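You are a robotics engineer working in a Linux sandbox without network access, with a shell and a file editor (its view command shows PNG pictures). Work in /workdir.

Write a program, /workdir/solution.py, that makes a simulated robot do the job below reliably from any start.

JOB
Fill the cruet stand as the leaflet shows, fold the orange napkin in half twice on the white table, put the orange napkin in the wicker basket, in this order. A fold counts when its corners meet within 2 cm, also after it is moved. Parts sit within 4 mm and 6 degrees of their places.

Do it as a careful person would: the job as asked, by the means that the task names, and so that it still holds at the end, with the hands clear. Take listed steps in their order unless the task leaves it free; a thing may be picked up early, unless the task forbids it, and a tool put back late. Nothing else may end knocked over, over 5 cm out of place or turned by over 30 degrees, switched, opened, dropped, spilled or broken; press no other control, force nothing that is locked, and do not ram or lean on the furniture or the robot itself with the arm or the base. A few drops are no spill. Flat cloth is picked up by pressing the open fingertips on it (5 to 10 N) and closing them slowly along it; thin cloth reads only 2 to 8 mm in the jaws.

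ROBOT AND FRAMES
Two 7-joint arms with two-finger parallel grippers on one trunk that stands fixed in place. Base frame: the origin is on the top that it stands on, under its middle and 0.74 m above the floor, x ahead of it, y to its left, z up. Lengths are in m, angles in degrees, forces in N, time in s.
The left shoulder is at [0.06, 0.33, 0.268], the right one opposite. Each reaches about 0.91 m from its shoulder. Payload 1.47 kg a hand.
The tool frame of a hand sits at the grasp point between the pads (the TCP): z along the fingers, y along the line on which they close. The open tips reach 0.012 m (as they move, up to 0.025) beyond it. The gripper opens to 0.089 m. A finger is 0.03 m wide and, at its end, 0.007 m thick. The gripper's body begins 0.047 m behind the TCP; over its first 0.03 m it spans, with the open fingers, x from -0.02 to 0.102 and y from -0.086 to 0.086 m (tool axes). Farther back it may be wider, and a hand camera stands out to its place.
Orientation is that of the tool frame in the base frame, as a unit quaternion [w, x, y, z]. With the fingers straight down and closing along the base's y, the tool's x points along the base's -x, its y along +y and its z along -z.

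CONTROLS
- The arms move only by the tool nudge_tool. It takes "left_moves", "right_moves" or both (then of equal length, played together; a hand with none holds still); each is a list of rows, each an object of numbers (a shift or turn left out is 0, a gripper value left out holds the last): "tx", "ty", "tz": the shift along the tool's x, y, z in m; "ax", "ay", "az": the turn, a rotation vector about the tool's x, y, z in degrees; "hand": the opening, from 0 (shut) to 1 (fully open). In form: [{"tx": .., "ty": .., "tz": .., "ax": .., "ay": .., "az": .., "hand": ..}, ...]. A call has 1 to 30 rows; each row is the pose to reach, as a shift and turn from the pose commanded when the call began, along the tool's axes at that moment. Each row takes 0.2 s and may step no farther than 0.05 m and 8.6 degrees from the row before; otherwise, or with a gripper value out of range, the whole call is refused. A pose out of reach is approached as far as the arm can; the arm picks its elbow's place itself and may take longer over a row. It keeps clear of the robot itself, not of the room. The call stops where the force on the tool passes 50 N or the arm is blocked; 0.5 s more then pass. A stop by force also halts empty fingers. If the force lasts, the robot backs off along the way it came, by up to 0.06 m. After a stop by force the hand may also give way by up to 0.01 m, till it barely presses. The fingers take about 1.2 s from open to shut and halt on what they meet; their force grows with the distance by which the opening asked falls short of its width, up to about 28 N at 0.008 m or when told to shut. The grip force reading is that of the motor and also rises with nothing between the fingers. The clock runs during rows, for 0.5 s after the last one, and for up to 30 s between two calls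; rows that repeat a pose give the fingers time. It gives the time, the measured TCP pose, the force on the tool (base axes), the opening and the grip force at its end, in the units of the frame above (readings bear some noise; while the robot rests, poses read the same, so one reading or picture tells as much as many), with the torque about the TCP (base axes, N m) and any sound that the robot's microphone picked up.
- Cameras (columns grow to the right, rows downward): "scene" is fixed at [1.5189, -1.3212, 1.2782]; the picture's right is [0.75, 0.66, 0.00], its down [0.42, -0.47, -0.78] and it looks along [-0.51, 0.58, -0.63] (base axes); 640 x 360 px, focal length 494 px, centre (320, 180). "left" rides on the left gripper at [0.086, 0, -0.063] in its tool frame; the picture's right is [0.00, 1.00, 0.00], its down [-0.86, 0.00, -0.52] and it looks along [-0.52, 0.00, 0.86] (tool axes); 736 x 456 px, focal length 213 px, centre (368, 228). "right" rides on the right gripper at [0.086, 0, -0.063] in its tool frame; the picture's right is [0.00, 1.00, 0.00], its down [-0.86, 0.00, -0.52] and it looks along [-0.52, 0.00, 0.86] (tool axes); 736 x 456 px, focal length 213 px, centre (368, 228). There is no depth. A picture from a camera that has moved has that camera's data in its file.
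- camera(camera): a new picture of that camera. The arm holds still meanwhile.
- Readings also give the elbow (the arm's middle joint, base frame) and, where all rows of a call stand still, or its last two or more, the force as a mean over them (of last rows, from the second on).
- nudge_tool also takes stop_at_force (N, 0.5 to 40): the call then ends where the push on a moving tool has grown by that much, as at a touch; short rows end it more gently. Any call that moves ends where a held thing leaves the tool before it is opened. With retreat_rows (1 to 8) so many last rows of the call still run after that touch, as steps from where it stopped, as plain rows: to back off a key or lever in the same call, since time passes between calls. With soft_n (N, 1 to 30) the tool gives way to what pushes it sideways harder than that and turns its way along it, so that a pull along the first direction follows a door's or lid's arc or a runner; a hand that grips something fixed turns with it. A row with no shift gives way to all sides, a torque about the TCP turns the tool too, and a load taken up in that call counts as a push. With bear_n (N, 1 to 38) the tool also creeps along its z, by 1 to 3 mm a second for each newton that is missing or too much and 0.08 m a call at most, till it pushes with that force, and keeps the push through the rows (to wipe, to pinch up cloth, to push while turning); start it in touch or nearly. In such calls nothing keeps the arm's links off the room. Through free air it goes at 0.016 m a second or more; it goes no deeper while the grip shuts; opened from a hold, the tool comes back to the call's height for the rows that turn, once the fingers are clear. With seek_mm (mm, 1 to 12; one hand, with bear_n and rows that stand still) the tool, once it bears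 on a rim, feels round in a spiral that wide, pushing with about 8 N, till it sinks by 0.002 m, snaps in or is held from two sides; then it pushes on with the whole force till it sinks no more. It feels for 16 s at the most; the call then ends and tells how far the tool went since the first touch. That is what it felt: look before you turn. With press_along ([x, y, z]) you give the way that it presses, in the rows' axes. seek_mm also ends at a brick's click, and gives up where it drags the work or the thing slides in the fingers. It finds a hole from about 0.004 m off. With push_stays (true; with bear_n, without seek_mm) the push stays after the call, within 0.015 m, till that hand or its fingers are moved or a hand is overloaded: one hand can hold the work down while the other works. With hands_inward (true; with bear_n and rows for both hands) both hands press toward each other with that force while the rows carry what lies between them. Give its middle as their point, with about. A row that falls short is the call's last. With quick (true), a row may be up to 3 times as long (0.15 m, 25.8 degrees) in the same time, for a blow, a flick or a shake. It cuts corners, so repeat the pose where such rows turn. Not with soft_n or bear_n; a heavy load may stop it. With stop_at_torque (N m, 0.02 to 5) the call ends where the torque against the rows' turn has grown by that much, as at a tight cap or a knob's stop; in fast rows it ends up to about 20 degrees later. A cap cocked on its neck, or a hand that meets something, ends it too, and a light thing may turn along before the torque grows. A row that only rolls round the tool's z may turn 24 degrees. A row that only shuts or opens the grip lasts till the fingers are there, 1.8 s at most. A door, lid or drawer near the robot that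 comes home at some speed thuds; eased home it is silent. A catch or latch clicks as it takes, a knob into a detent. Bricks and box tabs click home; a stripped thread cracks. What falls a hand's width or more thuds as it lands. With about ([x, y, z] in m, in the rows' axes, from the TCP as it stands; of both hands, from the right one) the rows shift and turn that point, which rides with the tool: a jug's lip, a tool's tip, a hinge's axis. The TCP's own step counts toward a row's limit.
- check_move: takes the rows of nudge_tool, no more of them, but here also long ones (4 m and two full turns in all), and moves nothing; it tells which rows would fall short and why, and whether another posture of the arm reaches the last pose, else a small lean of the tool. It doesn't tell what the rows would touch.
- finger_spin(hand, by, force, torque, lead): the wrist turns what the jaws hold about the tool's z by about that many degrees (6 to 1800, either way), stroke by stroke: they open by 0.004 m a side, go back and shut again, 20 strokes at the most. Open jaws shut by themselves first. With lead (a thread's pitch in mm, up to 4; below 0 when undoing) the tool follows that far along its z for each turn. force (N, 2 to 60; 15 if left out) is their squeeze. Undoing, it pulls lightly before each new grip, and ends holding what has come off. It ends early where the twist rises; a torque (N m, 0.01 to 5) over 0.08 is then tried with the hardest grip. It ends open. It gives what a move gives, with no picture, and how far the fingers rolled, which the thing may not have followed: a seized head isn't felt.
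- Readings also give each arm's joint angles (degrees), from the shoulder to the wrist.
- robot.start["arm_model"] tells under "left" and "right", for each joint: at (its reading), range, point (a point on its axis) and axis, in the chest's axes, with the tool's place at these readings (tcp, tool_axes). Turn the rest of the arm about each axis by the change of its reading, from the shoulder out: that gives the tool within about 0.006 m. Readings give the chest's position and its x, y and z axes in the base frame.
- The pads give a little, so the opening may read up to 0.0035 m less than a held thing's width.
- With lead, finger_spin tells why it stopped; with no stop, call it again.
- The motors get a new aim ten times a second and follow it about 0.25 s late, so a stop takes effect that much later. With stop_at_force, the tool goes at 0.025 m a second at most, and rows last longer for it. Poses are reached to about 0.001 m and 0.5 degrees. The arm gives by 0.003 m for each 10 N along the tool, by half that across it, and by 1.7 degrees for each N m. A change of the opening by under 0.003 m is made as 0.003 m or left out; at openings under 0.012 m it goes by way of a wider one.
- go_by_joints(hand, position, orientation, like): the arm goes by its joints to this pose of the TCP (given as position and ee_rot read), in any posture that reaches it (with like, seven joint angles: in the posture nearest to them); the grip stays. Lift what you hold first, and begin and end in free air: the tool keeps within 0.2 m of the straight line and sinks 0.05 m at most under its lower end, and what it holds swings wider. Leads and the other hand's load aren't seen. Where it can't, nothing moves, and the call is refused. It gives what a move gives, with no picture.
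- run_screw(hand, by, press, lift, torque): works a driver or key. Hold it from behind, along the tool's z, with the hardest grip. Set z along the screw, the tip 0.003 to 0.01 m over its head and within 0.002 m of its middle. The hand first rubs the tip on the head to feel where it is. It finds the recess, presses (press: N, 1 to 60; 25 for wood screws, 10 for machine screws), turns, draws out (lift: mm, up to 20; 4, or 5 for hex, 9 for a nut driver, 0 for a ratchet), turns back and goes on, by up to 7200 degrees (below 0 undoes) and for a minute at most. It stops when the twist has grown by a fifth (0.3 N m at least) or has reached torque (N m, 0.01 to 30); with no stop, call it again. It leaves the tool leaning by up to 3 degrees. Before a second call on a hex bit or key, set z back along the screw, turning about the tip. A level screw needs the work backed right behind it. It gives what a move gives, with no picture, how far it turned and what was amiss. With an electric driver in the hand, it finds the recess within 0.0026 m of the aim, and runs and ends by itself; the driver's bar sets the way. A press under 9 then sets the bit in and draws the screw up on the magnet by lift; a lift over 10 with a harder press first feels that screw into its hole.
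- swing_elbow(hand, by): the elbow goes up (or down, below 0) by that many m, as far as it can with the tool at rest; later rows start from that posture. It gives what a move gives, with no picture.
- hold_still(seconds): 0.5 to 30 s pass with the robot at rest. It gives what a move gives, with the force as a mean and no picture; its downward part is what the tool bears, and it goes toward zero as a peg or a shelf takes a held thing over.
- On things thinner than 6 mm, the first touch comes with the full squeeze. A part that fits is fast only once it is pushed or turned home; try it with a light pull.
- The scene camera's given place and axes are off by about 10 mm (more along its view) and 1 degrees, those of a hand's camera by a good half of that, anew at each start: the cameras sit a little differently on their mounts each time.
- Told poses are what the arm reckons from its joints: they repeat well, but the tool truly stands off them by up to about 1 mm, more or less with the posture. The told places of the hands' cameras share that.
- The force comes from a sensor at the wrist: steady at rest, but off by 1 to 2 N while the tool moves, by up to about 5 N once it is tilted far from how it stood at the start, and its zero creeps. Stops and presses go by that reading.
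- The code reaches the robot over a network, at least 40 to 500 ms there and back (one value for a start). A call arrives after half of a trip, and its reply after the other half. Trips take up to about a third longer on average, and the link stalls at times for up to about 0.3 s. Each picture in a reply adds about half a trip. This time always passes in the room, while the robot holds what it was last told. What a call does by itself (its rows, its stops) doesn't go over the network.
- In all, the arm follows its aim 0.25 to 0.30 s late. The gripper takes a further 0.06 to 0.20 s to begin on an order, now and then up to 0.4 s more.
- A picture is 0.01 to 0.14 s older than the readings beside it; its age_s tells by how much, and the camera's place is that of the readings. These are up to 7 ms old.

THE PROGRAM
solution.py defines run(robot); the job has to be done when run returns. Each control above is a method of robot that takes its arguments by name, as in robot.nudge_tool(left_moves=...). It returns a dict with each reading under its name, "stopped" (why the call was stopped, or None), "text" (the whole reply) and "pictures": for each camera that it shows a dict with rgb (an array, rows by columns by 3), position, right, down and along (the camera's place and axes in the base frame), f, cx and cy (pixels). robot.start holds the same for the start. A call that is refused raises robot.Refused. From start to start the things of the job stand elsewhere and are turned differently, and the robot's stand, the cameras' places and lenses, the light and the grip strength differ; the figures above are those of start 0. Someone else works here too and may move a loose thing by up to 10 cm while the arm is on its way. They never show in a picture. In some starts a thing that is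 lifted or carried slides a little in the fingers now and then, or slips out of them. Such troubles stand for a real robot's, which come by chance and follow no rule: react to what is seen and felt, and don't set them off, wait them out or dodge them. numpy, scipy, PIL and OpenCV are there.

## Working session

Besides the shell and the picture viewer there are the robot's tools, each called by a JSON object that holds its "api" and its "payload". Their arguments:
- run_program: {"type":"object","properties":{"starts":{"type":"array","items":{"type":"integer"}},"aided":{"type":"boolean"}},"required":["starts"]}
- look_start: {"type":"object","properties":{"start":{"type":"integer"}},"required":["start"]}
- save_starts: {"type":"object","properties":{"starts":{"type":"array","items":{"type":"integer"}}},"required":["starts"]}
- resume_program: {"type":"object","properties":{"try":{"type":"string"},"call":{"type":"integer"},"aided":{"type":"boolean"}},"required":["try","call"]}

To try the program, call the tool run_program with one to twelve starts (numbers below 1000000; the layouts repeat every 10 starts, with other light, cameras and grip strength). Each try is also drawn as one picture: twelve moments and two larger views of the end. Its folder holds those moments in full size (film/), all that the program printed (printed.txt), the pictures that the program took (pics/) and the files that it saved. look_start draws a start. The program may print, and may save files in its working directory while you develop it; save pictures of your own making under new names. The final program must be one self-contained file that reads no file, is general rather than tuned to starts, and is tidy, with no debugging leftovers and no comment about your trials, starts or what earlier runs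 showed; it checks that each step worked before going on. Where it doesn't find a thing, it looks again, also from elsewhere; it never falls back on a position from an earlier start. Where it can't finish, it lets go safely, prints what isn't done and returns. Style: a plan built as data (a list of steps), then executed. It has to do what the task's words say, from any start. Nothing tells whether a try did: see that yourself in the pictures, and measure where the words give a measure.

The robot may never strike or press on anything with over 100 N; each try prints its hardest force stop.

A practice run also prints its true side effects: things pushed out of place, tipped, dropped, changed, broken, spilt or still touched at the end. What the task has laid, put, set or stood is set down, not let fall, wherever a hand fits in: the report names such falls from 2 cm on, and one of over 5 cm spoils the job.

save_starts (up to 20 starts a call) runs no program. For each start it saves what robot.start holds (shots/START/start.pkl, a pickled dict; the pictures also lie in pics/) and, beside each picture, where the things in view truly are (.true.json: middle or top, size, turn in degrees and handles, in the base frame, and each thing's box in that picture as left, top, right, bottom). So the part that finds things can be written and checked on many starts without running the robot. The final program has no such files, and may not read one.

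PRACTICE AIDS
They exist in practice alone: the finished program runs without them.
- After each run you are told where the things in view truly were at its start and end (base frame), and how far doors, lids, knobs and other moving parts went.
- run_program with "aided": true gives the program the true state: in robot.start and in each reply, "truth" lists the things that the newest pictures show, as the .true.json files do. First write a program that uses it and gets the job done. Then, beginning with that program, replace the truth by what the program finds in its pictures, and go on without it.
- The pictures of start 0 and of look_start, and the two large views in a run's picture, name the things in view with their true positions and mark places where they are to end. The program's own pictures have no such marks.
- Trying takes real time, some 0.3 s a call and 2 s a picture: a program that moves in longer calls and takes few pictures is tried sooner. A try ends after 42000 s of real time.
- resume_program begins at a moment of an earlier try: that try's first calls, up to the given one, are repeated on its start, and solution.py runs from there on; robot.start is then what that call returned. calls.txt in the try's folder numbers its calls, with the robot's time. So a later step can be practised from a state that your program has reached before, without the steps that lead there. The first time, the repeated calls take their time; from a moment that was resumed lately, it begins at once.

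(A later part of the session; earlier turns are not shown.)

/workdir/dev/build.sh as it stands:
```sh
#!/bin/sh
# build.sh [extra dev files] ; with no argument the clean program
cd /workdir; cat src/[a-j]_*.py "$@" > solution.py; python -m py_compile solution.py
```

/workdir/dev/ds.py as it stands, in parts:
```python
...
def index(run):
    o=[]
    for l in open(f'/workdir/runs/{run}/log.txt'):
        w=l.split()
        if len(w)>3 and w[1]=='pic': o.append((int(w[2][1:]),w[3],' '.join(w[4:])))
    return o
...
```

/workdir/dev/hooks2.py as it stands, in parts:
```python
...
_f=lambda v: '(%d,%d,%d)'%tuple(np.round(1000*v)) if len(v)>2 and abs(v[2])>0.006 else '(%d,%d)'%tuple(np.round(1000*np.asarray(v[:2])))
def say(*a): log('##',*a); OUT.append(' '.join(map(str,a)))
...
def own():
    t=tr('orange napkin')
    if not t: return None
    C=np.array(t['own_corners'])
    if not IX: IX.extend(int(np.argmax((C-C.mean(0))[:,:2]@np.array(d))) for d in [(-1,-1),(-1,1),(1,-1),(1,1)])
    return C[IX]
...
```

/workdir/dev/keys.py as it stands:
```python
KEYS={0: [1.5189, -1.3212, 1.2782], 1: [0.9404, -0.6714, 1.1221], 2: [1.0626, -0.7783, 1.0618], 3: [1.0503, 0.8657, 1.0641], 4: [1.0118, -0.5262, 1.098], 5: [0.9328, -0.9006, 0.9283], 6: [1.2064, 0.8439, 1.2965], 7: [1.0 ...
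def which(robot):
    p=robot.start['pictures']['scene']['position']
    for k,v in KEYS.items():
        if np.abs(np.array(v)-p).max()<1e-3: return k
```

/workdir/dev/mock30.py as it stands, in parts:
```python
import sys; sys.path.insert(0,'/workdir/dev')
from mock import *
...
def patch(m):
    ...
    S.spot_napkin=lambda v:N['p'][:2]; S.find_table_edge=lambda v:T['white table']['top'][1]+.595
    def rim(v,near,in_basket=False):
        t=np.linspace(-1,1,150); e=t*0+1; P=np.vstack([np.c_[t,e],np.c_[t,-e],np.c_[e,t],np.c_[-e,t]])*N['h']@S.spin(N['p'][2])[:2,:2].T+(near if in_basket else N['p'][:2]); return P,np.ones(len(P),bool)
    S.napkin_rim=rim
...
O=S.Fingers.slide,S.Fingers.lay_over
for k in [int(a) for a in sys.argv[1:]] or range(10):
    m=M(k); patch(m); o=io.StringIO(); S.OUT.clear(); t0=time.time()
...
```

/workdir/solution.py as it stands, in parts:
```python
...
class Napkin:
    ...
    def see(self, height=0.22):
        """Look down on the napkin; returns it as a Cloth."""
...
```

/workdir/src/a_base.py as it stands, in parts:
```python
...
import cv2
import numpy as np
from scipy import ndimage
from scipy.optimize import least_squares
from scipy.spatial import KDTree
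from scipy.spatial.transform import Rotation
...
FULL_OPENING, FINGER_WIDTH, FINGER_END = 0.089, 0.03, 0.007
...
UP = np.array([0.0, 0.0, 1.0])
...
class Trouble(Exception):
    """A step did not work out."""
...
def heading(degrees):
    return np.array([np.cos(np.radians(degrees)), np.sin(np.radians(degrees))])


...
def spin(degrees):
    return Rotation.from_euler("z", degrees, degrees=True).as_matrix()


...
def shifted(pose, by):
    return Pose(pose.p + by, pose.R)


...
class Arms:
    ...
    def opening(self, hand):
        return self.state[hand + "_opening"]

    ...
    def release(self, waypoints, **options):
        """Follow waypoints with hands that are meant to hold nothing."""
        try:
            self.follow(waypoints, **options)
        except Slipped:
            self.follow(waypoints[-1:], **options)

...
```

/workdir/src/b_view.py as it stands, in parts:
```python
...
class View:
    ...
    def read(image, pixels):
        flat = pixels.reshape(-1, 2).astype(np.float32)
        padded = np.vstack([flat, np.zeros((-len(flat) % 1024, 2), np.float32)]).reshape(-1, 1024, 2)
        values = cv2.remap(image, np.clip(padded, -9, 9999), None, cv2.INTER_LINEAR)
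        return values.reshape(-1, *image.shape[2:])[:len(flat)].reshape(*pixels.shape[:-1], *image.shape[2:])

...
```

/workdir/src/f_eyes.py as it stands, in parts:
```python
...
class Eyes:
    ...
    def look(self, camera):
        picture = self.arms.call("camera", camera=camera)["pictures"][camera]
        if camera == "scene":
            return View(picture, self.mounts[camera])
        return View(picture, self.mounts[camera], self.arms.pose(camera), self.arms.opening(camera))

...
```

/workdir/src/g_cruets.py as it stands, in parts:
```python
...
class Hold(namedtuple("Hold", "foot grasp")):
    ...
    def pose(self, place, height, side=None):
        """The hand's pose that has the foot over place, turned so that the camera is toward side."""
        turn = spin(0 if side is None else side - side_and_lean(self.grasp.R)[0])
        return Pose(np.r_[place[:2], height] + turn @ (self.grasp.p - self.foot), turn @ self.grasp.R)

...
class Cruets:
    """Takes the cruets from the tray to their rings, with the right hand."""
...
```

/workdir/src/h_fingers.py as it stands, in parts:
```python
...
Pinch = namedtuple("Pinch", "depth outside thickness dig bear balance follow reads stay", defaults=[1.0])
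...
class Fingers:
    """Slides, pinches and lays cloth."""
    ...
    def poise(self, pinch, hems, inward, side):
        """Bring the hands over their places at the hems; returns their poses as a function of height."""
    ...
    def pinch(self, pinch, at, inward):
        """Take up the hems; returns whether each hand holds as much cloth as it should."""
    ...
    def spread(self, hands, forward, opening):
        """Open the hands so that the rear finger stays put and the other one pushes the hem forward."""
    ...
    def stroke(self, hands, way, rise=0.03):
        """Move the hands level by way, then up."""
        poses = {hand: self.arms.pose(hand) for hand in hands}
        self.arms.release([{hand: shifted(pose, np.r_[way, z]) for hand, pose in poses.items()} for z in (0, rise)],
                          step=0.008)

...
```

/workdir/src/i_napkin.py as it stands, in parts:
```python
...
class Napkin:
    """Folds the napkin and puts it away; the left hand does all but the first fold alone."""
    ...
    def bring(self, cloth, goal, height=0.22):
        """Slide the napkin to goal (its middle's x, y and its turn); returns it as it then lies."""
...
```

```bash
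cd /workdir; sed -i 's/def rim(v,near,in_basket=False):/def rim(v,near,basket=None):/; s/(near if in_basket else/(near if basket is None else/' dev/mock30.py
cat > dev/e25.py <<'E'

CAND={'A':Pinch(.044,.008,.0013,.001,6,(-.55,.45),1.0,(.0038,.009)),
      'B':Pinch(.044,.008,.001,.001,12,(-.3,.5),1.0,(.0038,.009)),
      'C':Pinch(.044,.008,.0013,.0011,8,(-.2,.6),1.0,(.0038,.009)),
      'D':Pinch(.052,-.009,0,0,9,(-.35,.35),1.0,(.0038,.009)),
      'E':Pinch(.071,-.009,0,0,9,(-.35,.35),1.0,(.0038,.009)),
      'F':Pinch(.064,.008,.0013,.001,8,(-.55,.45),1.0,(.0038,.009)),
      'G':Pinch(.044,.008,.0013,.0005,8,(-.35,.45),1.0,(.0038,.009),-1.0)}
_sw=Fingers._sweep
def _sweep(s,p,hand,inward):
    rows=_sw(s,p,hand,inward)
    if p is not CAND['C']: return rows
    n=len(rows)-3; start=s.arms.opening(hand); keys=['tx','ty','tz','ax']
    T=np.array([[0]*4]+[[r[k] for k in keys] for r in rows[:n]]); O=np.linspace(start,0,n+1); out=[]
    for i in range(1,21):
        o=start-0.0016*i; c=start-0.0032*((i+1)//2)
        out.append({**{k:float(np.interp(-o,-O,T[:,j])) for j,k in enumerate(keys)},'hand':c/FULL_OPENING})
    return out+[r for r,o in zip(rows[:n],O[1:]) if o<start-0.035]+rows[-3:]
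Fingers._sweep=_sweep
def trials(s):
    arms,F,h=s.arms,s.fingers,'left'; order=sorted(KEYS).index(K[0]); cloth=s.cloth
    for i,site in enumerate(['+y','-y','fM','fL','fR','+y','-y']):
        name='ABCDEFG'[(order+i*3)%7]; P=CAND[name]
        if np.linalg.norm(cloth.middle-[0.43,s.eyes.table_edge-0.31])>0.025 or abs(cloth.turn)>6: cloth=s.bring(cloth,np.array([0.43,s.eyes.table_edge-0.31,0.0]))
        n0=own(); side=cloth.turn+(0 if site[1]=='y' else 90)
        inward=cloth.axes@{'+y':[0,-1],'-y':[0,1]}.get(site,[-1,0]); off=cloth.axes@{'fL':[0,.1],'fR':[0,-.1]}.get(site,[0,0])
        loc=(cloth.rim-cloth.middle-off); lat=np.abs(loc@heading(side))<0.015; hem=cloth.middle+off+inward*(loc[lat]@inward).min()
        a,b=(1,3) if site in('+y','fL','fM') else (0,2)
        say('\n',name,site,'short',*['%d'%(1000*(n0[u]-n0[v])[:2]@inward) for u,v in ([(1,3),(0,2)] if site=='fM' else [(a,b)])])
        at=F.poise(P,{h:hem},inward,side); ok=F.pinch(P,at,inward); s.eyes.look(h)
        if not ok:
            F.spread([h],-inward,0.04)
            if name=='G': P=CAND['A']
            F.pinch(P,at,inward)
        now=arms.pose(h); arms.release([{h:shifted(now,UP*0.045)}],step=0.008); s.eyes.look(h); n1=own()
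        say('up %.1f'%(1000*arms.opening(h)),'gap',_f((n1[a]-n1[b])@spin(cloth.turn)))
        arms.release([{h:now}],step=0.008); F.spread([h],-inward,0.03); F.stroke([h],-inward*(P.depth-0.015)); cloth=s.see()
    raise Trouble('end')
Napkin.fold_again=trials
Cruets.survey=lambda s:None; Cruets.put_in_stand=lambda s,c:None
K=[0]; _run2=run
def run(robot):
    global STAGGER
    K[0]=which(robot) or 0; STAGGER=(0.0,0.005)[K[0]%2]; _run2(robot)
E
dev/build.sh dev/hooks2.py dev/keys.py dev/e25.py; python - <<'E'
import sys; sys.path.insert(0,'/workdir/dev')
src=open('/workdir/dev/mock30.py').read().replace("for k in [int(a)","import numpy as np\nS.own=lambda: np.zeros((4,3))\nS.which=lambda r:3\nfor k in [3] or [int(a)")
exec(src)
E
```

```text
3 144 36 324 4s Could not fold the napkin in half again: end
Not done: fold the napkin in half again; put the napkin in the basket
o 4.0 4.0  F1 R (0,0) L (0,0) | 
 D +y short 0 o 4.0  up 4.0 gap (0,0) 
 G -y short 0 o 4.0  up 4.0 gap (0,0) 
 C fM short 0 0 o 4.0  up 4.0 gap (0,0) 
 F fL short 0 o 4.0  up 4.0 gap (0,0) 
 B fR short 0 o 4.0  up 4.0 gap (0,0) 
 E +y short 0 o 4.0  up 4.0 gap (0,0) 
 A -y short 0 o 4.0  up 4.0 gap (0,0) {'calibrate/nudge_tool J7left': -172, 'calibrate/park/glide/nudge_tool J7left': -166, 'slides': [[0.395, 0.405, -15.0], [0.43, 0.46, -0.0]], 'fold_once/_clear_right_hand/rise/nudge_tool reachright': [0.45, 0.27, 0.27]}
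```

{"api": "run_program", "payload": {"starts": [0,1,2,3,4,5,6,7,8,9,12,13], "aided": true}}

```text
start 0: the program ran to its end; ended at 481 s after 276 calls; force stops 0; side effects: none; picture: runs/031_start0/film.png
truly, at the start (base frame, m): cruet stand middle [0.485, -0.145, 0.082], turned 90.0 degrees; table oil bottle middle [0.676, -0.338, 0.068], turned 81.0 degrees; green sauce bottle middle [0.765, -0.353, 0.068], turned 81.0 degrees; table vinegar bottle middle [0.587, -0.323, 0.068], turned 81.0 degrees; table salt shaker middle [0.629, -0.406, 0.037], turned 81.0 degrees; table pepper shaker middle [0.767, -0.429, 0.037], turned 81.0 degrees; table paprika shaker middle [0.56, -0.394, 0.037], turned 81.0 degrees; toothpick holder middle [0.698, -0.418, 0.037], turned 81.0 degrees; orange napkin middle [0.663, 0.375, 0.0], its own corners [[0.838, 0.196, 0.001], [0.839, 0.54, 0.001], [0.497, 0.547, 0.001], [0.496, 0.203, 0.001]], 100% lying open; white table top [0.39, -0.025, 0.0], turned 90.0 degrees; wicker basket inside top [0.7, 0.006, 0.004], turned 94.0 degrees; cruet leaflet middle [0.229, -0.368, 0.133], turned 86.0 degrees
truly, at the end (base frame, m): cruet stand middle [0.485, -0.145, 0.082], turned 90.0 degrees; table oil bottle middle [0.676, -0.338, 0.068], turned 81.0 degrees; green sauce bottle middle [0.765, -0.353, 0.068], turned 81.0 degrees; table vinegar bottle middle [0.587, -0.323, 0.068], turned 81.0 degrees; table salt shaker middle [0.629, -0.406, 0.037], turned 81.0 degrees; table pepper shaker middle [0.767, -0.429, 0.037], turned 81.0 degrees; table paprika shaker middle [0.56, -0.394, 0.037], turned 81.0 degrees; toothpick holder middle [0.698, -0.418, 0.037], turned 81.0 degrees; orange napkin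 middle [0.434, 0.239, 0.006], its own corners [[0.458, 0.089, 0.002], [0.497, 0.363, 0.001], [0.497, 0.406, 0.002], [0.441, 0.091, 0.001]], 43% lying open; white table top [0.39, -0.025, 0.0], turned 90.0 degrees; wicker basket inside top [0.7, 0.006, 0.004], turned 94.0 degrees; cruet leaflet middle [0.229, -0.368, 0.133], turned 86.0 degrees; brown cruet tray middle [0.671, -0.37, 0.006], turned 81.0 degrees
truly, parts that move: burger press plunger slides from 0 (shut) to 85 (open) mm: -0 at the start, -0 to -0 on the way, -0 at the end; salad spinner basket turns from 0 (shut) to 360 (open) degrees: -0 at the start, -0 to -0 on the way, -0 at the end; salad spinner lid turns from 0 (shut) to 105 (open) degrees: -0 at the start, -0 to -0 on the way, -0 at the end
Could not fold the napkin in half again: end
Not done: fold the napkin in half again; put the napkin in the basket
o 2.4 2.4  F1 R (5,14) L (3,-2) | 
 A +y short 0 o 2.4 BAD o 2.4 BAD up 2.4 gap (-18,10,46) 
 D -y short 18 o 10.8 BAD o 12.4 BAD up 12.4 gap (-16,19,27) 
 G fM short 11 3 o 2.4 BAD o 4.0  up 4.0 gap (22,-11) 
 C fL short -19 o 2.4 BAD o 3.2 BAD up 3.2 gap (12,22,10) 
 F fR short -23 o 3.2 BAD o 3.2 BAD up 3.2 gap (-5,30,-11) 
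 B +y short -34 o 2.8 BAD o 2.8 BAD up 2.8 gap (-25,32,27) 
 E -y short 28 o 2.4 BAD o 2.8 BAD up 2.8 gap (-21,-18,9)

start 1: the program ran to its end; ended at 599 s after 300 calls; force stops 0; side effects: none; picture: runs/031_start1/film.png
truly, at the start (base frame, m): cruet stand middle [0.485, -0.045, 0.082], turned 90.0 degrees; table oil bottle middle [0.684, -0.261, 0.068], turned 88.0 degrees; green sauce bottle middle [0.774, -0.265, 0.068], turned 88.0 degrees; table vinegar bottle middle [0.594, -0.257, 0.068], turned 88.0 degrees; table salt shaker middle [0.646, -0.334, 0.037], turned 88.0 degrees; table pepper shaker middle [0.785, -0.34, 0.037], turned 88.0 degrees; table paprika shaker middle [0.576, -0.331, 0.037], turned 88.0 degrees; toothpick holder middle [0.716, -0.337, 0.037], turned 88.0 degrees; orange napkin middle [0.612, 0.437, 0.0], its own corners [[0.8, 0.272, 0.001], [0.774, 0.615, 0.001], [0.433, 0.595, 0.001], [0.459, 0.252, 0.001]], 100% lying open; white table top [0.39, 0.075, 0.0], turned 90.0 degrees; wicker basket inside top [0.693, 0.087, 0.004], turned 91.0 degrees; cruet leaflet middle [0.27, -0.297, 0.133], turned 90.0 degrees
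truly, at the end (base frame, m): cruet stand middle [0.485, -0.045, 0.082], turned 90.0 degrees; table oil bottle middle [0.684, -0.261, 0.068], turned 88.0 degrees; green sauce bottle middle [0.774, -0.265, 0.068], turned 88.0 degrees; table vinegar bottle middle [0.594, -0.257, 0.068], turned 88.0 degrees; table salt shaker middle [0.646, -0.334, 0.037], turned 88.0 degrees; table pepper shaker middle [0.785, -0.34, 0.037], turned 88.0 degrees; table paprika shaker middle [0.576, -0.331, 0.037], turned 88.0 degrees; toothpick holder middle [0.716, -0.337, 0.037], turned 88.0 degrees; orange napkin middle [0.428, 0.322, 0.005], its own corners [[0.48, 0.178, 0.002], [0.481, 0.491, 0.001], [0.502, 0.481, 0.001], [0.512, 0.161, 0.001]], 50% lying open; white table top [0.39, 0.075, 0.0], turned 90.0 degrees; wicker basket inside top [0.693, 0.087, 0.004], turned 91.0 degrees; cruet leaflet middle [0.27, -0.297, 0.133], turned 90.0 degrees; brown cruet tray middle [0.682, -0.294, 0.006], turned 88.0 degrees
truly, parts that move: burger press plunger slides from 0 (shut) to 85 (open) mm: -0 at the start, -0 to -0 on the way, -0 at the end; salad spinner lid turns from 0 (shut) to 105 (open) degrees: -0 at the start, -0 to -0 on the way, -0 at the end; salad spinner basket turns from 0 (shut) to 360 (open) degrees: -0 at the start, -0 to -0 on the way, -0 at the end
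Could not fold the napkin in half again: end
Not done: fold the napkin in half again; put the napkin in the basket
o 2.1 2.4  F1 R (-13,5) L (6,-10) | 
 B +y short 9 o 4.6  up 4.6 gap (10,-3,11) 
 E -y short 4 o 11.9 BAD o 3.2 BAD up 3.2 gap (-16,6) 
 A fM short -3 11 o 2.1 BAD o 2.4 BAD up 2.4 gap (21,-22) 
 D fL short -23 o 2.4 BAD o 2.1 BAD up 2.1 gap (-2,-8,28) 
 G fR short -5 o 2.4 BAD o 2.8 BAD up 2.1 gap (-7,33) 
 C +y short 19 o 11.5 BAD o 10.5 BAD up 10.5 gap (12,-11,32) 
 F -y short 21 o 2.8 BAD o 3.5 BAD up 3.5 gap (6,-23,-23)

start 2: the program ran to its end; ended at 541 s after 274 calls; force stops 0; side effects: none; picture: runs/031_start2/film.png
truly, at the start (base frame, m): cruet stand middle [0.485, -0.249, 0.082], turned 91.0 degrees; table oil bottle middle [0.639, -0.441, 0.068], turned 93.0 degrees; green sauce bottle middle [0.729, -0.436, 0.068], turned 93.0 degrees; table vinegar bottle middle [0.549, -0.446, 0.068], turned 93.0 degrees; table salt shaker middle [0.608, -0.518, 0.037], turned 93.0 degrees; table pepper shaker middle [0.748, -0.51, 0.037], turned 93.0 degrees; table paprika shaker middle [0.538, -0.521, 0.037], turned 93.0 degrees; toothpick holder middle [0.678, -0.514, 0.037], turned 93.0 degrees; orange napkin middle [0.619, 0.246, 0.0], its own corners [[0.805, 0.078, 0.001], [0.784, 0.421, 0.001], [0.442, 0.407, 0.001], [0.463, 0.064, 0.001]], 100% lying open; white table top [0.39, -0.125, 0.0], turned 90.0 degrees; wicker basket inside top [0.699, -0.117, 0.004], turned 88.0 degrees; cruet leaflet middle [0.239, -0.46, 0.133], turned 93.0 degrees; wicker basket middle [0.699, -0.117, 0.019], turned 88.0 degrees
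truly, at the end (base frame, m): cruet stand middle [0.485, -0.249, 0.082], turned 91.0 degrees; table oil bottle middle [0.639, -0.441, 0.068], turned 93.0 degrees; green sauce bottle middle [0.729, -0.436, 0.068], turned 93.0 degrees; table vinegar bottle middle [0.549, -0.446, 0.068], turned 93.0 degrees; table salt shaker middle [0.608, -0.518, 0.037], turned 93.0 degrees; table pepper shaker middle [0.748, -0.51, 0.037], turned 93.0 degrees; table paprika shaker middle [0.538, -0.521, 0.037], turned 93.0 degrees; toothpick holder middle [0.678, -0.514, 0.037], turned 93.0 degrees; orange napkin middle [0.434, 0.114, 0.005], its own corners [[0.524, -0.042, 0.003], [0.488, 0.284, 0.001], [0.506, 0.265, 0.001], [0.5, -0.032, 0.002]], 45% lying open; white table top [0.39, -0.125, 0.0], turned 90.0 degrees; wicker basket inside top [0.699, -0.117, 0.004], turned 88.0 degrees; brown cruet tray middle [0.641, -0.474, 0.006], turned 93.0 degrees; cruet leaflet middle [0.239, -0.46, 0.133], turned 93.0 degrees; burger press plunger middle [0.49, 0.62, 0.302], slid to -0.0 (shut 0.0, open 0.085)
truly, parts that move: burger press plunger slides from 0 (shut) to 85 (open) mm: -0 at the start, -0 to -0 on the way, -0 at the end; salad spinner basket turns from 0 (shut) to 360 (open) degrees: -0 at the start, -0 to -0 on the way, -0 at the end; salad spinner lid turns from 0 (shut) to 105 (open) degrees: -0 at the start, -0 to -0 on the way, -0 at the end
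Could not fold the napkin in half again: end
Not done: fold the napkin in half again; put the napkin in the basket
o 1.9 1.9  F1 R (-2,14) L (-4,1) | 
 C +y short 0 o 1.9 BAD o 2.4 BAD up 2.4 gap (-29,14,41) 
 F -y short 15 o 2.4 BAD o 9.1 BAD up 9.1 gap (-5,6,28) 
 B fM short -6 1 o 3.1 BAD o 1.9 BAD up 1.9 gap (11,-8) 
 E fL short -10 o 3.1 BAD o 11.5 BAD up 11.5 gap (-15,-17,54) 
 A fR short -4 o 2.4 BAD o 2.4 BAD up 2.4 gap (-5,-5,35) 
 D +y short 14 o 1.9 BAD o 2.9 BAD up 2.4 gap (31,3) 
 G -y short -4 o 1.9 BAD o 10.8 BAD up 10.8 gap (-35,24,-8)

start 3: the program ran to its end; ended at 534 s after 309 calls; force stops 0; side effects: none; picture: runs/031_start3/film.png
truly, at the start (base frame, m): cruet stand middle [0.466, 0.052, 0.082], turned 91.0 degrees; table oil bottle middle [0.665, -0.168, 0.068], turned 87.0 degrees; green sauce bottle middle [0.755, -0.174, 0.068], turned 87.0 degrees; table vinegar bottle middle [0.575, -0.163, 0.068], turned 87.0 degrees; table salt shaker middle [0.626, -0.241, 0.037], turned 87.0 degrees; table pepper shaker middle [0.766, -0.249, 0.037], turned 87.0 degrees; table paprika shaker middle [0.556, -0.237, 0.037], turned 87.0 degrees; toothpick holder middle [0.696, -0.245, 0.037], turned 87.0 degrees; orange napkin middle [0.645, 0.561, 0.0], its own corners [[0.838, 0.402, 0.001], [0.802, 0.743, 0.001], [0.461, 0.714, 0.001], [0.497, 0.372, 0.001]], 100% lying open; white table top [0.39, 0.175, 0.0], turned 90.0 degrees; wicker basket inside top [0.71, 0.126, 0.004], turned 93.0 degrees
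truly, at the end (base frame, m): cruet stand middle [0.466, 0.052, 0.082], turned 91.0 degrees; table oil bottle middle [0.665, -0.168, 0.068], turned 87.0 degrees; green sauce bottle middle [0.755, -0.174, 0.068], turned 87.0 degrees; table vinegar bottle middle [0.575, -0.163, 0.068], turned 87.0 degrees; table salt shaker middle [0.626, -0.241, 0.037], turned 87.0 degrees; table pepper shaker middle [0.766, -0.249, 0.037], turned 87.0 degrees; table paprika shaker middle [0.556, -0.237, 0.037], turned 87.0 degrees; toothpick holder middle [0.696, -0.245, 0.037], turned 87.0 degrees; orange napkin middle [0.423, 0.456, 0.003], its own corners [[0.478, 0.274, 0.001], [0.501, 0.61, 0.001], [0.51, 0.619, 0.001], [0.502, 0.292, 0.001]], 52% lying open; white table top [0.39, 0.175, 0.0], turned 90.0 degrees; wicker basket inside top [0.71, 0.126, 0.004], turned 93.0 degrees; cruet leaflet middle [0.258, -0.163, 0.133], turned 97.0 degrees; brown cruet tray middle [0.663, -0.201, 0.006], turned 87.0 degrees
truly, parts that move: burger press plunger slides from 0 (shut) to 85 (open) mm: -0 at the start, -0 to -0 on the way, -0 at the end; salad spinner basket turns from 0 (shut) to 360 (open) degrees: -0 at the start, -0 to -0 on the way, -0 at the end; salad spinner lid turns from 0 (shut) to 105 (open) degrees: -0 at the start, -0 to -0 on the way, -0 at the end
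Could not fold the napkin in half again: end
Not done: fold the napkin in half again; put the napkin in the basket
o 2.0 2.3  F1 R (-6,6) L (3,-4) | 
 D +y short 5 o 2.0 BAD o 2.0 BAD up 2.0 gap (-5,5,9) 
 G -y short 5 o 3.9  up 3.9 gap (-5,20,40) 
 C fM short 4 4 o 2.0 BAD o 2.3 BAD up 2.3 gap (11,-10) 
 F fL short -10 o 2.7 BAD o 6.6  up 6.6 gap (5,-9,7) 
 B fR short -4 o 2.0 BAD o 9.0  up 2.3 gap (-5,29,61) 
 E +y short 7 o 3.9  up 3.5 gap (16,12,-14) 
 A -y short 26 o 9.4 BAD o 2.7 BAD up 2.7 gap (19,9,21)

start 4: the program ran to its end; ended at 88 s after 45 calls; force stops 0; side effects: none; picture: runs/031_start4/film.png
truly, at the start (base frame, m): cruet stand middle [0.485, 0.005, 0.082], turned 90.0 degrees; table oil bottle middle [0.636, -0.18, 0.068], turned 98.0 degrees; green sauce bottle middle [0.725, -0.168, 0.068], turned 98.0 degrees; table vinegar bottle middle [0.547, -0.192, 0.068], turned 98.0 degrees; table salt shaker middle [0.611, -0.259, 0.037], turned 98.0 degrees; table pepper shaker middle [0.75, -0.241, 0.037], turned 98.0 degrees; table paprika shaker middle [0.542, -0.269, 0.037], turned 98.0 degrees; toothpick holder middle [0.68, -0.25, 0.037], turned 98.0 degrees; orange napkin middle [0.647, 0.527, 0.0], its own corners [[0.813, 0.339, 0.001], [0.831, 0.683, 0.001], [0.49, 0.707, 0.001], [0.472, 0.363, 0.001]], 100% lying open; white table top [0.39, 0.125, 0.0], turned 90.0 degrees; wicker basket inside top [0.699, 0.159, 0.004], turned 95.0 degrees; cruet leaflet middle [0.252, -0.215, 0.133], turned 87.0 degrees
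truly, at the end (base frame, m): cruet stand middle [0.485, 0.005, 0.082], turned 90.0 degrees; table oil bottle middle [0.636, -0.18, 0.068], turned 98.0 degrees; green sauce bottle middle [0.725, -0.168, 0.068], turned 98.0 degrees; table vinegar bottle middle [0.547, -0.192, 0.068], turned 98.0 degrees; table salt shaker middle [0.611, -0.259, 0.037], turned 98.0 degrees; table pepper shaker middle [0.75, -0.241, 0.037], turned 98.0 degrees; table paprika shaker middle [0.542, -0.269, 0.037], turned 98.0 degrees; toothpick holder middle [0.68, -0.25, 0.037], turned 98.0 degrees; orange napkin middle [0.401, 0.385, 0.0], its own corners [[0.495, 0.153, 0.001], [0.625, 0.471, 0.001], [0.316, 0.607, 0.001], [0.182, 0.291, 0.001]], 100% lying open; white table top [0.39, 0.125, 0.0], turned 90.0 degrees; wicker basket inside top [0.699, 0.159, 0.004], turned 95.0 degrees; salad spinner basket middle [0.2, 0.905, 0.169], turned to -0.0 degrees (shut 0.0, open 360.0); salad spinner lid middle [0.205, 0.905, 0.255], turned to -0.0 degrees (shut 0.0, open 105.0); salad spinner middle [0.191, 0.905, 0.187], turned 90.0 degrees; burger press plunger middle [0.49, 0.87, 0.302], slid to -0.0 (shut 0.0, open 0.085)
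truly, parts that move: burger press plunger slides from 0 (shut) to 85 (open) mm: -0 at the start, -0 to -0 on the way, -0 at the end; salad spinner basket turns from 0 (shut) to 360 (open) degrees: -0 at the start, -0 to -0 on the way, -0 at the end; salad spinner lid turns from 0 (shut) to 105 (open) degrees: -0 at the start, -0 to -0 on the way, -0 at the end
Could not fold the napkin in half: stopped in row 1 (left hand): the arm was blocked (arm near the other arm); the commanded pose is now the measured one
Not done: fold the napkin in half; fold the napkin in half again; put the napkin in the basket
o 52.0 52.0 BAD

start 5: the program ran to its end; ended at 502 s after 268 calls; force stops 0; side effects: none; picture: runs/031_start5/film.png
truly, at the start (base frame, m): cruet stand middle [0.485, -0.095, 0.082], turned 90.0 degrees; table oil bottle middle [0.651, -0.292, 0.068], turned 80.0 degrees; green sauce bottle middle [0.739, -0.307, 0.068], turned 80.0 degrees; table vinegar bottle middle [0.562, -0.276, 0.068], turned 80.0 degrees; table salt shaker middle [0.603, -0.36, 0.037], turned 80.0 degrees; table pepper shaker middle [0.741, -0.384, 0.037], turned 80.0 degrees; table paprika shaker middle [0.534, -0.348, 0.037], turned 80.0 degrees; toothpick holder middle [0.672, -0.372, 0.037], turned 80.0 degrees; orange napkin middle [0.665, 0.389, 0.0], its own corners [[0.834, 0.204, 0.001], [0.846, 0.547, 0.001], [0.505, 0.567, 0.001], [0.492, 0.223, 0.001]], 100% lying open; white table top [0.39, 0.025, 0.0], turned 90.0 degrees; wicker basket inside top [0.706, -0.007, 0.004], turned 98.0 degrees; cruet leaflet middle [0.249, -0.325, 0.133], turned 100.0 degrees
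truly, at the end (base frame, m): cruet stand middle [0.485, -0.095, 0.082], turned 90.0 degrees; table oil bottle middle [0.651, -0.292, 0.068], turned 80.0 degrees; green sauce bottle middle [0.739, -0.307, 0.068], turned 80.0 degrees; table vinegar bottle middle [0.562, -0.276, 0.068], turned 80.0 degrees; table salt shaker middle [0.603, -0.36, 0.037], turned 80.0 degrees; table pepper shaker middle [0.741, -0.384, 0.037], turned 80.0 degrees; table paprika shaker middle [0.534, -0.348, 0.037], turned 80.0 degrees; toothpick holder middle [0.672, -0.372, 0.037], turned 80.0 degrees; orange napkin middle [0.43, 0.301, 0.004], its own corners [[0.489, 0.127, 0.001], [0.491, 0.465, 0.001], [0.514, 0.466, 0.001], [0.522, 0.158, 0.001]], 49% lying open; white table top [0.39, 0.025, 0.0], turned 90.0 degrees; wicker basket inside top [0.706, -0.007, 0.004], turned 98.0 degrees; cruet leaflet middle [0.249, -0.325, 0.133], turned 100.0 degrees; brown cruet tray middle [0.645, -0.324, 0.006], turned 80.0 degrees
truly, parts that move: burger press plunger slides from 0 (shut) to 85 (open) mm: -0 at the start, -0 to -0 on the way, -0 at the end; salad spinner basket turns from 0 (shut) to 360 (open) degrees: -0 at the start, -0 to -0 on the way, -0 at the end; salad spinner lid turns from 0 (shut) to 105 (open) degrees: -0 at the start, -0 to -0 on the way, -0 at the end; salad spinner crank turns from 0 (shut) to 360 (open) degrees: -0 at the start, -0 to -0 on the way, -0 at the end
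Could not fold the napkin in half again: end
Not done: fold the napkin in half again; put the napkin in the basket
o 2.4 2.4  F1 R (-5,10) L (0,-4) | 
 F +y short 4 o 5.6  up 5.6 gap (0,-4) 
 B -y short 11 o 10.3 BAD o 2.9 BAD up 2.9 gap (10,15,14) 
 E fM short 10 -8 o 11.5 BAD o 10.8 BAD up 10.8 gap (-7,-9) 
 A fL short -6 o 1.9 BAD o 2.4 BAD up 2.4 gap (13,-11,58) 
 D fR short 0 o 1.9 BAD o 2.9 BAD up 2.9 gap (-5,16,-17) 
 G +y short 2 o 4.0  up 4.0 gap (27,5,11) 
 C -y short 36 o 2.9 BAD o 2.9 BAD up 2.9 gap (18,7,-35)

start 6: the program ran to its end; ended at 606 s after 303 calls; force stops 0; side effects: none; picture: runs/031_start6/film.png
truly, at the start (base frame, m): cruet stand middle [0.485, -0.145, 0.082], turned 90.0 degrees; table oil bottle middle [0.662, -0.338, 0.068], turned 80.0 degrees; green sauce bottle middle [0.75, -0.353, 0.068], turned 80.0 degrees; table vinegar bottle middle [0.573, -0.323, 0.068], turned 80.0 degrees; table salt shaker middle [0.615, -0.406, 0.037], turned 80.0 degrees; table pepper shaker middle [0.753, -0.429, 0.037], turned 80.0 degrees; table paprika shaker middle [0.546, -0.395, 0.037], turned 80.0 degrees; toothpick holder middle [0.684, -0.418, 0.037], turned 80.0 degrees; orange napkin middle [0.582, 0.348, 0.0], its own corners [[0.793, 0.213, 0.001], [0.716, 0.548, 0.001], [0.381, 0.478, 0.001], [0.458, 0.143, 0.001]], 100% lying open; white table top [0.39, -0.025, 0.0], turned 90.0 degrees; wicker basket inside top [0.693, -0.042, 0.004], turned 92.0 degrees; cruet leaflet middle [0.254, -0.394, 0.133], turned 90.0 degrees
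truly, at the end (base frame, m): cruet stand middle [0.485, -0.145, 0.082], turned 90.0 degrees; table oil bottle middle [0.662, -0.338, 0.068], turned 80.0 degrees; green sauce bottle middle [0.75, -0.353, 0.068], turned 80.0 degrees; table vinegar bottle middle [0.573, -0.323, 0.068], turned 80.0 degrees; table salt shaker middle [0.615, -0.406, 0.037], turned 80.0 degrees; table pepper shaker middle [0.753, -0.429, 0.037], turned 80.0 degrees; table paprika shaker middle [0.546, -0.395, 0.037], turned 80.0 degrees; toothpick holder middle [0.684, -0.418, 0.037], turned 80.0 degrees; orange napkin middle [0.426, 0.239, 0.003], its own corners [[0.506, 0.062, 0.001], [0.499, 0.394, 0.001], [0.49, 0.412, 0.001], [0.497, 0.081, 0.011]], 51% lying open; white table top [0.39, -0.025, 0.0], turned 90.0 degrees; wicker basket inside top [0.693, -0.042, 0.004], turned 92.0 degrees; cruet leaflet middle [0.254, -0.394, 0.133], turned 90.0 degrees; brown cruet tray middle [0.656, -0.371, 0.006], turned 80.0 degrees
truly, parts that move: burger press plunger slides from 0 (shut) to 85 (open) mm: -0 at the start, -0 to -0 on the way, -0 at the end; salad spinner basket turns from 0 (shut) to 360 (open) degrees: -0 at the start, -0 to -0 on the way, -0 at the end; salad spinner lid turns from 0 (shut) to 105 (open) degrees: -0 at the start, -0 to -0 on the way, -0 at the end; salad spinner crank turns from 0 (shut) to 360 (open) degrees: -0 at the start, -0 to -0 on the way, -0 at the end
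Could not fold the napkin in half again: end
Not done: fold the napkin in half again; put the napkin in the basket
o 2.4 2.4  F1 R (0,14) L (-4,1) | 
 G +y short 0 o 2.4 BAD o 2.9 BAD up 2.4 gap (10,9) 
 C -y short 30 o 2.4 BAD o 2.9 BAD up 2.9 gap (21,24,7) 
 F fM short 8 -12 o 2.9 BAD o 3.3 BAD up 2.9 gap (7,15) 
 B fL short -1 o 3.5 BAD o 4.0  up 4.0 gap (8,21,25) 
 E fR short -8 o 11.7 BAD o 3.3 BAD up 3.3 gap (-2,11) 
 A +y short -20 o 2.4 BAD o 2.4 BAD up 2.4 gap (-16,19,46) 
 D -y short 16 o 2.4 BAD o 2.0 BAD up 2.0 gap (10,19,-10)

start 7: the program ran to its end; ended at 486 s after 272 calls; force stops 0; side effects: none; picture: runs/031_start7/film.png
truly, at the start (base frame, m): cruet stand middle [0.485, -0.145, 0.082], turned 90.0 degrees; table oil bottle middle [0.654, -0.334, 0.068], turned 94.0 degrees; green sauce bottle middle [0.744, -0.328, 0.068], turned 94.0 degrees; table vinegar bottle middle [0.565, -0.341, 0.068], turned 94.0 degrees; table salt shaker middle [0.625, -0.412, 0.037], turned 94.0 degrees; table pepper shaker middle [0.764, -0.402, 0.037], turned 94.0 degrees; table paprika shaker middle [0.555, -0.416, 0.037], turned 94.0 degrees; toothpick holder middle [0.694, -0.407, 0.037], turned 94.0 degrees; orange napkin middle [0.653, 0.349, 0.0], its own corners [[0.836, 0.179, 0.001], [0.821, 0.522, 0.001], [0.479, 0.513, 0.001], [0.494, 0.17, 0.001]], 100% lying open; white table top [0.39, -0.025, 0.0], turned 90.0 degrees; wicker basket inside top [0.694, -0.009, 0.004], turned 88.0 degrees
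truly, at the end (base frame, m): cruet stand middle [0.485, -0.145, 0.082], turned 90.0 degrees; table oil bottle middle [0.654, -0.334, 0.068], turned 94.0 degrees; green sauce bottle middle [0.744, -0.328, 0.068], turned 94.0 degrees; table vinegar bottle middle [0.565, -0.341, 0.068], turned 94.0 degrees; table salt shaker middle [0.625, -0.412, 0.037], turned 94.0 degrees; table pepper shaker middle [0.764, -0.402, 0.037], turned 94.0 degrees; table paprika shaker middle [0.555, -0.416, 0.037], turned 94.0 degrees; toothpick holder middle [0.694, -0.407, 0.037], turned 94.0 degrees; orange napkin middle [0.436, 0.235, 0.005], its own corners [[0.478, 0.068, 0.001], [0.493, 0.402, 0.001], [0.512, 0.398, 0.002], [0.503, 0.073, 0.001]], 45% lying open; white table top [0.39, -0.025, 0.0], turned 90.0 degrees; wicker basket inside top [0.694, -0.009, 0.004], turned 88.0 degrees; brown cruet tray middle [0.657, -0.367, 0.006], turned 94.0 degrees; cruet leaflet middle [0.227, -0.361, 0.133], turned 92.0 degrees; burger press plunger middle [0.49, 0.72, 0.302], slid to -0.0 (shut 0.0, open 0.085)
truly, parts that move: burger press plunger slides from 0 (shut) to 85 (open) mm: -0 at the start, -0 to -0 on the way, -0 at the end; salad spinner basket turns from 0 (shut) to 360 (open) degrees: -0 at the start, -0 to -0 on the way, -0 at the end; salad spinner lid turns from 0 (shut) to 105 (open) degrees: -0 at the start, -0 to -0 on the way, -0 at the end; salad spinner crank turns from 0 (shut) to 360 (open) degrees: -0 at the start, -0 to -0 on the way, -0 at the end
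Could not fold the napkin in half again: end
Not done: fold the napkin in half again; put the napkin in the basket
o 2.4 2.4  F1 R (-4,10) L (3,-7) | 
 A +y short 7 o 4.4  up 4.4 gap (11,-3,13) 
 D -y short 9 o 2.0 BAD o 2.4 BAD up 2.4 gap (-1,32,48) 
 G fM short -2 0 o 2.4 BAD o 2.8 BAD up 2.8 gap (21,-8) 
 C fL short -22 o 2.0 BAD o 2.4 BAD up 2.4 gap (-5,-12,72) 
 F fR short -15 o 3.2 BAD o 3.2 BAD up 3.2 gap (6,18,-8) 
 B +y short 12 o 4.0  up 4.0 gap (15,6) 
 E -y short 11 o 2.8 BAD o 2.8 BAD up 2.8 gap (14,-3)

start 8: the program ran to its end; ended at 598 s after 288 calls; force stops 0; side effects: none; picture: runs/031_start8/film.png
truly, at the start (base frame, m): cruet stand middle [0.472, -0.242, 0.082], turned 89.0 degrees; table oil bottle middle [0.676, -0.435, 0.068], turned 96.0 degrees; green sauce bottle middle [0.765, -0.425, 0.068], turned 96.0 degrees; table vinegar bottle middle [0.586, -0.445, 0.068], turned 96.0 degrees; table salt shaker middle [0.649, -0.514, 0.037], turned 96.0 degrees; table pepper shaker middle [0.788, -0.498, 0.037], turned 96.0 degrees; table paprika shaker middle [0.58, -0.521, 0.037], turned 96.0 degrees; toothpick holder middle [0.719, -0.506, 0.037], turned 96.0 degrees; orange napkin middle [0.638, 0.286, 0.0], its own corners [[0.808, 0.102, 0.001], [0.818, 0.445, 0.001], [0.477, 0.463, 0.001], [0.466, 0.119, 0.001]], 100% lying open; white table top [0.39, -0.125, 0.0], turned 90.0 degrees; wicker basket inside top [0.697, -0.11, 0.004], turned 100.0 degrees; cruet leaflet middle [0.269, -0.472, 0.133], turned 95.0 degrees; wicker basket middle [0.697, -0.11, 0.019], turned 100.0 degrees
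truly, at the end (base frame, m): cruet stand middle [0.472, -0.242, 0.082], turned 89.0 degrees; table oil bottle middle [0.676, -0.435, 0.068], turned 96.0 degrees; green sauce bottle middle [0.765, -0.425, 0.068], turned 96.0 degrees; table vinegar bottle middle [0.586, -0.445, 0.068], turned 96.0 degrees; table salt shaker middle [0.649, -0.514, 0.037], turned 96.0 degrees; table pepper shaker middle [0.788, -0.498, 0.037], turned 96.0 degrees; table paprika shaker middle [0.58, -0.521, 0.037], turned 96.0 degrees; toothpick holder middle [0.719, -0.506, 0.037], turned 96.0 degrees; orange napkin middle [0.431, 0.123, 0.004], its own corners [[0.488, -0.033, 0.001], [0.509, 0.276, 0.001], [0.505, 0.294, 0.001], [0.503, -0.034, 0.001]], 49% lying open; white table top [0.39, -0.125, 0.0], turned 90.0 degrees; wicker basket inside top [0.697, -0.11, 0.004], turned 100.0 degrees; cruet leaflet middle [0.269, -0.472, 0.133], turned 95.0 degrees; brown cruet tray middle [0.679, -0.468, 0.006], turned 96.0 degrees; burger press plunger middle [0.49, 0.62, 0.302], slid to -0.0 (shut 0.0, open 0.085)
truly, parts that move: burger press plunger slides from 0 (shut) to 85 (open) mm: -0 at the start, -0 to -0 on the way, -0 at the end; salad spinner lid turns from 0 (shut) to 105 (open) degrees: -0 at the start, -0 to -0 on the way, -0 at the end; salad spinner basket turns from 0 (shut) to 360 (open) degrees: -0 at the start, -0 to -0 on the way, -0 at the end
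Could not fold the napkin in half again: end
Not done: fold the napkin in half again; put the napkin in the basket
o 2.4 1.9  F1 R (-2,13) L (-2,0) | 
 B +y short 0 o 1.9 BAD o 2.4 BAD up 2.4 gap (-23,8,39) 
 E -y short 13 o 11.6 BAD o 11.1 BAD up 11.1 gap (-37,-10,18) 
 A fM short 13 24 o 2.4 BAD o 2.4 BAD up 2.4 gap (6,-10) 
 D fL short -3 o 1.9 BAD o 2.4 BAD up 2.4 gap (-25,-2,34) 
 G fR short -1 o 2.4 BAD o 10.0 BAD up 10.0 gap (-24,24,13) 
 C +y short 2 o 2.4 BAD o 2.4 BAD up 2.4 gap (-10,11,42) 
 F -y short 20 o 2.7 BAD o 2.7 BAD up 2.7 gap (42,6,34)

start 9: the program ran to its end; ended at 489 s after 286 calls; force stops 0; side effects: none; picture: runs/031_start9/film.png
truly, at the start (base frame, m): cruet stand middle [0.464, -0.236, 0.082], turned 92.0 degrees; table oil bottle middle [0.669, -0.44, 0.068], turned 94.0 degrees; green sauce bottle middle [0.759, -0.433, 0.068], turned 94.0 degrees; table vinegar bottle middle [0.579, -0.446, 0.068], turned 94.0 degrees; table salt shaker middle [0.639, -0.517, 0.037], turned 94.0 degrees; table pepper shaker middle [0.779, -0.507, 0.037], turned 94.0 degrees; table paprika shaker middle [0.57, -0.522, 0.037], turned 94.0 degrees; toothpick holder middle [0.709, -0.512, 0.037], turned 94.0 degrees; orange napkin middle [0.611, 0.243, 0.0], its own corners [[0.772, 0.051, 0.001], [0.798, 0.394, 0.001], [0.458, 0.427, 0.001], [0.432, 0.084, 0.001]], 100% lying open; white table top [0.39, -0.125, 0.0], turned 90.0 degrees; wicker basket inside top [0.706, -0.089, 0.004], turned 88.0 degrees; cruet leaflet middle [0.261, -0.465, 0.133], turned 93.0 degrees
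truly, at the end (base frame, m): cruet stand middle [0.464, -0.236, 0.082], turned 92.0 degrees; table oil bottle middle [0.669, -0.44, 0.068], turned 94.0 degrees; green sauce bottle middle [0.759, -0.433, 0.068], turned 94.0 degrees; table vinegar bottle middle [0.579, -0.446, 0.068], turned 94.0 degrees; table salt shaker middle [0.639, -0.517, 0.037], turned 94.0 degrees; table pepper shaker middle [0.779, -0.507, 0.037], turned 94.0 degrees; table paprika shaker middle [0.57, -0.522, 0.037], turned 94.0 degrees; toothpick holder middle [0.709, -0.512, 0.037], turned 94.0 degrees; orange napkin middle [0.429, 0.121, 0.004], its own corners [[0.501, -0.025, 0.001], [0.497, 0.281, 0.001], [0.487, 0.288, 0.001], [0.463, -0.015, 0.006]], 48% lying open; white table top [0.39, -0.125, 0.0], turned 90.0 degrees; wicker basket inside top [0.706, -0.089, 0.004], turned 88.0 degrees; cruet leaflet middle [0.261, -0.465, 0.133], turned 93.0 degrees; brown cruet tray middle [0.671, -0.473, 0.006], turned 94.0 degrees
truly, parts that move: burger press plunger slides from 0 (shut) to 85 (open) mm: -0 at the start, -0 to -0 on the way, -0 at the end; salad spinner basket turns from 0 (shut) to 360 (open) degrees: -0 at the start, -0 to -0 on the way, -0 at the end; salad spinner lid turns from 0 (shut) to 105 (open) degrees: -0 at the start, -0 to -0 on the way, -0 at the end
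Could not fold the napkin in half again: end
Not done: fold the napkin in half again; put the napkin in the basket
o 2.0 2.4  F1 R (-2,13) L (-4,0) | 
 C +y short 0 o 2.4 BAD o 2.4 BAD up 2.4 gap (-22,7,45) 
 F -y short 16 o 2.7 BAD o 2.7 BAD up 2.7 gap (22,14,19) 
 B fM short 18 -6 o 2.0 BAD o 2.4 BAD up 2.4 gap (-2,3) 
 E fL short 2 o 10.4 BAD o 2.7 BAD up 2.7 gap (2,19,22) 
 A fR short -13 o 2.0 BAD o 2.7 BAD up 2.0 gap (-9,37,66) 
 D +y short -26 o 2.4 BAD o 12.8 BAD up 12.8 gap (-19,6,35) 
 G -y short 23 o 2.7 BAD o 2.0 BAD up 2.0 gap (-34,9,7)

start 12: the program ran to its end; ended at 567 s after 291 calls; force stops 0; side effects: none; picture: runs/031_start12/film.png
truly, at the start (base frame, m): cruet stand middle [0.485, -0.249, 0.082], turned 91.0 degrees; table oil bottle middle [0.639, -0.441, 0.068], turned 93.0 degrees; green sauce bottle middle [0.729, -0.436, 0.068], turned 93.0 degrees; table vinegar bottle middle [0.549, -0.446, 0.068], turned 93.0 degrees; table salt shaker middle [0.608, -0.518, 0.037], turned 93.0 degrees; table pepper shaker middle [0.748, -0.51, 0.037], turned 93.0 degrees; table paprika shaker middle [0.538, -0.521, 0.037], turned 93.0 degrees; toothpick holder middle [0.678, -0.514, 0.037], turned 93.0 degrees; orange napkin middle [0.619, 0.246, 0.0], its own corners [[0.805, 0.078, 0.001], [0.784, 0.421, 0.001], [0.442, 0.407, 0.001], [0.463, 0.064, 0.001]], 100% lying open; white table top [0.39, -0.125, 0.0], turned 90.0 degrees; wicker basket inside top [0.699, -0.117, 0.004], turned 88.0 degrees; cruet leaflet middle [0.239, -0.46, 0.133], turned 93.0 degrees
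truly, at the end (base frame, m): cruet stand middle [0.485, -0.249, 0.082], turned 91.0 degrees; table oil bottle middle [0.639, -0.441, 0.068], turned 93.0 degrees; green sauce bottle middle [0.729, -0.436, 0.068], turned 93.0 degrees; table vinegar bottle middle [0.549, -0.446, 0.068], turned 93.0 degrees; table salt shaker middle [0.608, -0.518, 0.037], turned 93.0 degrees; table pepper shaker middle [0.748, -0.51, 0.037], turned 93.0 degrees; table paprika shaker middle [0.538, -0.521, 0.037], turned 93.0 degrees; toothpick holder middle [0.678, -0.514, 0.037], turned 93.0 degrees; orange napkin middle [0.432, 0.153, 0.004], its own corners [[0.505, -0.023, 0.001], [0.48, 0.299, 0.001], [0.51, 0.311, 0.016], [0.513, -0.005, 0.005]], 48% lying open; white table top [0.39, -0.125, 0.0], turned 90.0 degrees; wicker basket inside top [0.699, -0.117, 0.004], turned 88.0 degrees; brown cruet tray middle [0.641, -0.474, 0.006], turned 93.0 degrees; cruet leaflet middle [0.239, -0.46, 0.133], turned 93.0 degrees; burger press plunger middle [0.49, 0.62, 0.302], slid to -0.0 (shut 0.0, open 0.085)
truly, parts that move: burger press plunger slides from 0 (shut) to 85 (open) mm: -0 at the start, -0 to -0 on the way, -0 at the end; salad spinner basket turns from 0 (shut) to 360 (open) degrees: -0 at the start, -0 to -0 on the way, -0 at the end; salad spinner lid turns from 0 (shut) to 105 (open) degrees: -0 at the start, -0 to -0 on the way, -0 at the end
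Could not fold the napkin in half again: end
Not done: fold the napkin in half again; put the napkin in the basket
o 2.5 2.5  F1 R (-1,16) L (-5,2) | 
 F +y short -3 o 2.7 BAD o 11.2 BAD up 10.7 gap (24,-14,42) 
 B -y short 16 o 2.7 BAD o 2.7 BAD up 2.7 gap (18,14,11) 
 E fM short 9 -11 o 12.0 BAD o 3.2 BAD up 2.7 gap (3,15) 
 A fL short 2 o 12.5 BAD o 2.7 BAD up 2.7 gap (1,-12,29) 
 D fR short 0 o 2.0 BAD o 2.5 BAD up 2.5 gap (-10,19,40) 
 G +y short 8 o 2.7 BAD o 3.2 BAD up 3.2 gap (19,21,25) 
 C -y short 22 o 2.5 BAD o 2.7 BAD up 2.7 gap (16,19,9)

start 13: the program ran to its end; ended at 503 s after 266 calls; force stops 0; side effects: none; picture: runs/031_start13/film.png
truly, at the start (base frame, m): cruet stand middle [0.466, 0.052, 0.082], turned 91.0 degrees; table oil bottle middle [0.665, -0.168, 0.068], turned 87.0 degrees; green sauce bottle middle [0.755, -0.174, 0.068], turned 87.0 degrees; table vinegar bottle middle [0.575, -0.163, 0.068], turned 87.0 degrees; table salt shaker middle [0.626, -0.241, 0.037], turned 87.0 degrees; table pepper shaker middle [0.766, -0.249, 0.037], turned 87.0 degrees; table paprika shaker middle [0.556, -0.237, 0.037], turned 87.0 degrees; toothpick holder middle [0.696, -0.245, 0.037], turned 87.0 degrees; orange napkin middle [0.645, 0.561, 0.0], its own corners [[0.838, 0.402, 0.001], [0.802, 0.743, 0.001], [0.461, 0.714, 0.001], [0.497, 0.372, 0.001]], 100% lying open; white table top [0.39, 0.175, 0.0], turned 90.0 degrees; wicker basket inside top [0.71, 0.126, 0.004], turned 93.0 degrees; cruet leaflet middle [0.258, -0.163, 0.133], turned 97.0 degrees
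truly, at the end (base frame, m): cruet stand middle [0.466, 0.052, 0.082], turned 91.0 degrees; table oil bottle middle [0.665, -0.168, 0.068], turned 87.0 degrees; green sauce bottle middle [0.755, -0.174, 0.068], turned 87.0 degrees; table vinegar bottle middle [0.575, -0.163, 0.068], turned 87.0 degrees; table salt shaker middle [0.626, -0.241, 0.037], turned 87.0 degrees; table pepper shaker middle [0.766, -0.249, 0.037], turned 87.0 degrees; table paprika shaker middle [0.556, -0.237, 0.037], turned 87.0 degrees; toothpick holder middle [0.696, -0.245, 0.037], turned 87.0 degrees; orange napkin middle [0.432, 0.447, 0.003], its own corners [[0.49, 0.277, 0.004], [0.491, 0.616, 0.001], [0.52, 0.611, 0.003], [0.501, 0.277, 0.001]], 52% lying open; white table top [0.39, 0.175, 0.0], turned 90.0 degrees; wicker basket inside top [0.71, 0.126, 0.004], turned 93.0 degrees; cruet leaflet middle [0.258, -0.163, 0.133], turned 97.0 degrees; brown cruet tray middle [0.663, -0.201, 0.006], turned 87.0 degrees
truly, parts that move: burger press plunger slides from 0 (shut) to 85 (open) mm: -0 at the start, -0 to -0 on the way, -0 at the end; salad spinner basket turns from 0 (shut) to 360 (open) degrees: -0 at the start, -0 to -0 on the way, -0 at the end; salad spinner lid turns from 0 (shut) to 105 (open) degrees: -0 at the start, -0 to -0 on the way, -0 at the end
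Could not fold the napkin in half again: end
Not done: fold the napkin in half again; put the napkin in the basket
o 2.5 2.5  F1 R (11,12,10) L (-37,-13,13) | 
 G +y short 12 o 4.0  up 4.0 gap (-24,-18,22) 
 C -y short 13 o 2.9 BAD o 2.9 BAD up 2.9 gap (23,9,15) 
 F fM short 38 -26 o 2.5 BAD o 12.0 BAD up 2.1 gap (-23,-13,13) 
 B fL short 27 o 4.4  up 4.4 gap (-25,-14,33) 
 E fR short -19 o 11.6 BAD o 3.2 BAD up 3.2 gap (5,18) 
 A +y short 16 o 3.6 BAD o 4.4  up 4.4 gap (34,-2,17) 
 D -y short 12 o 2.1 BAD o 2.9 BAD up 2.9 gap (6,-2,-12)
```

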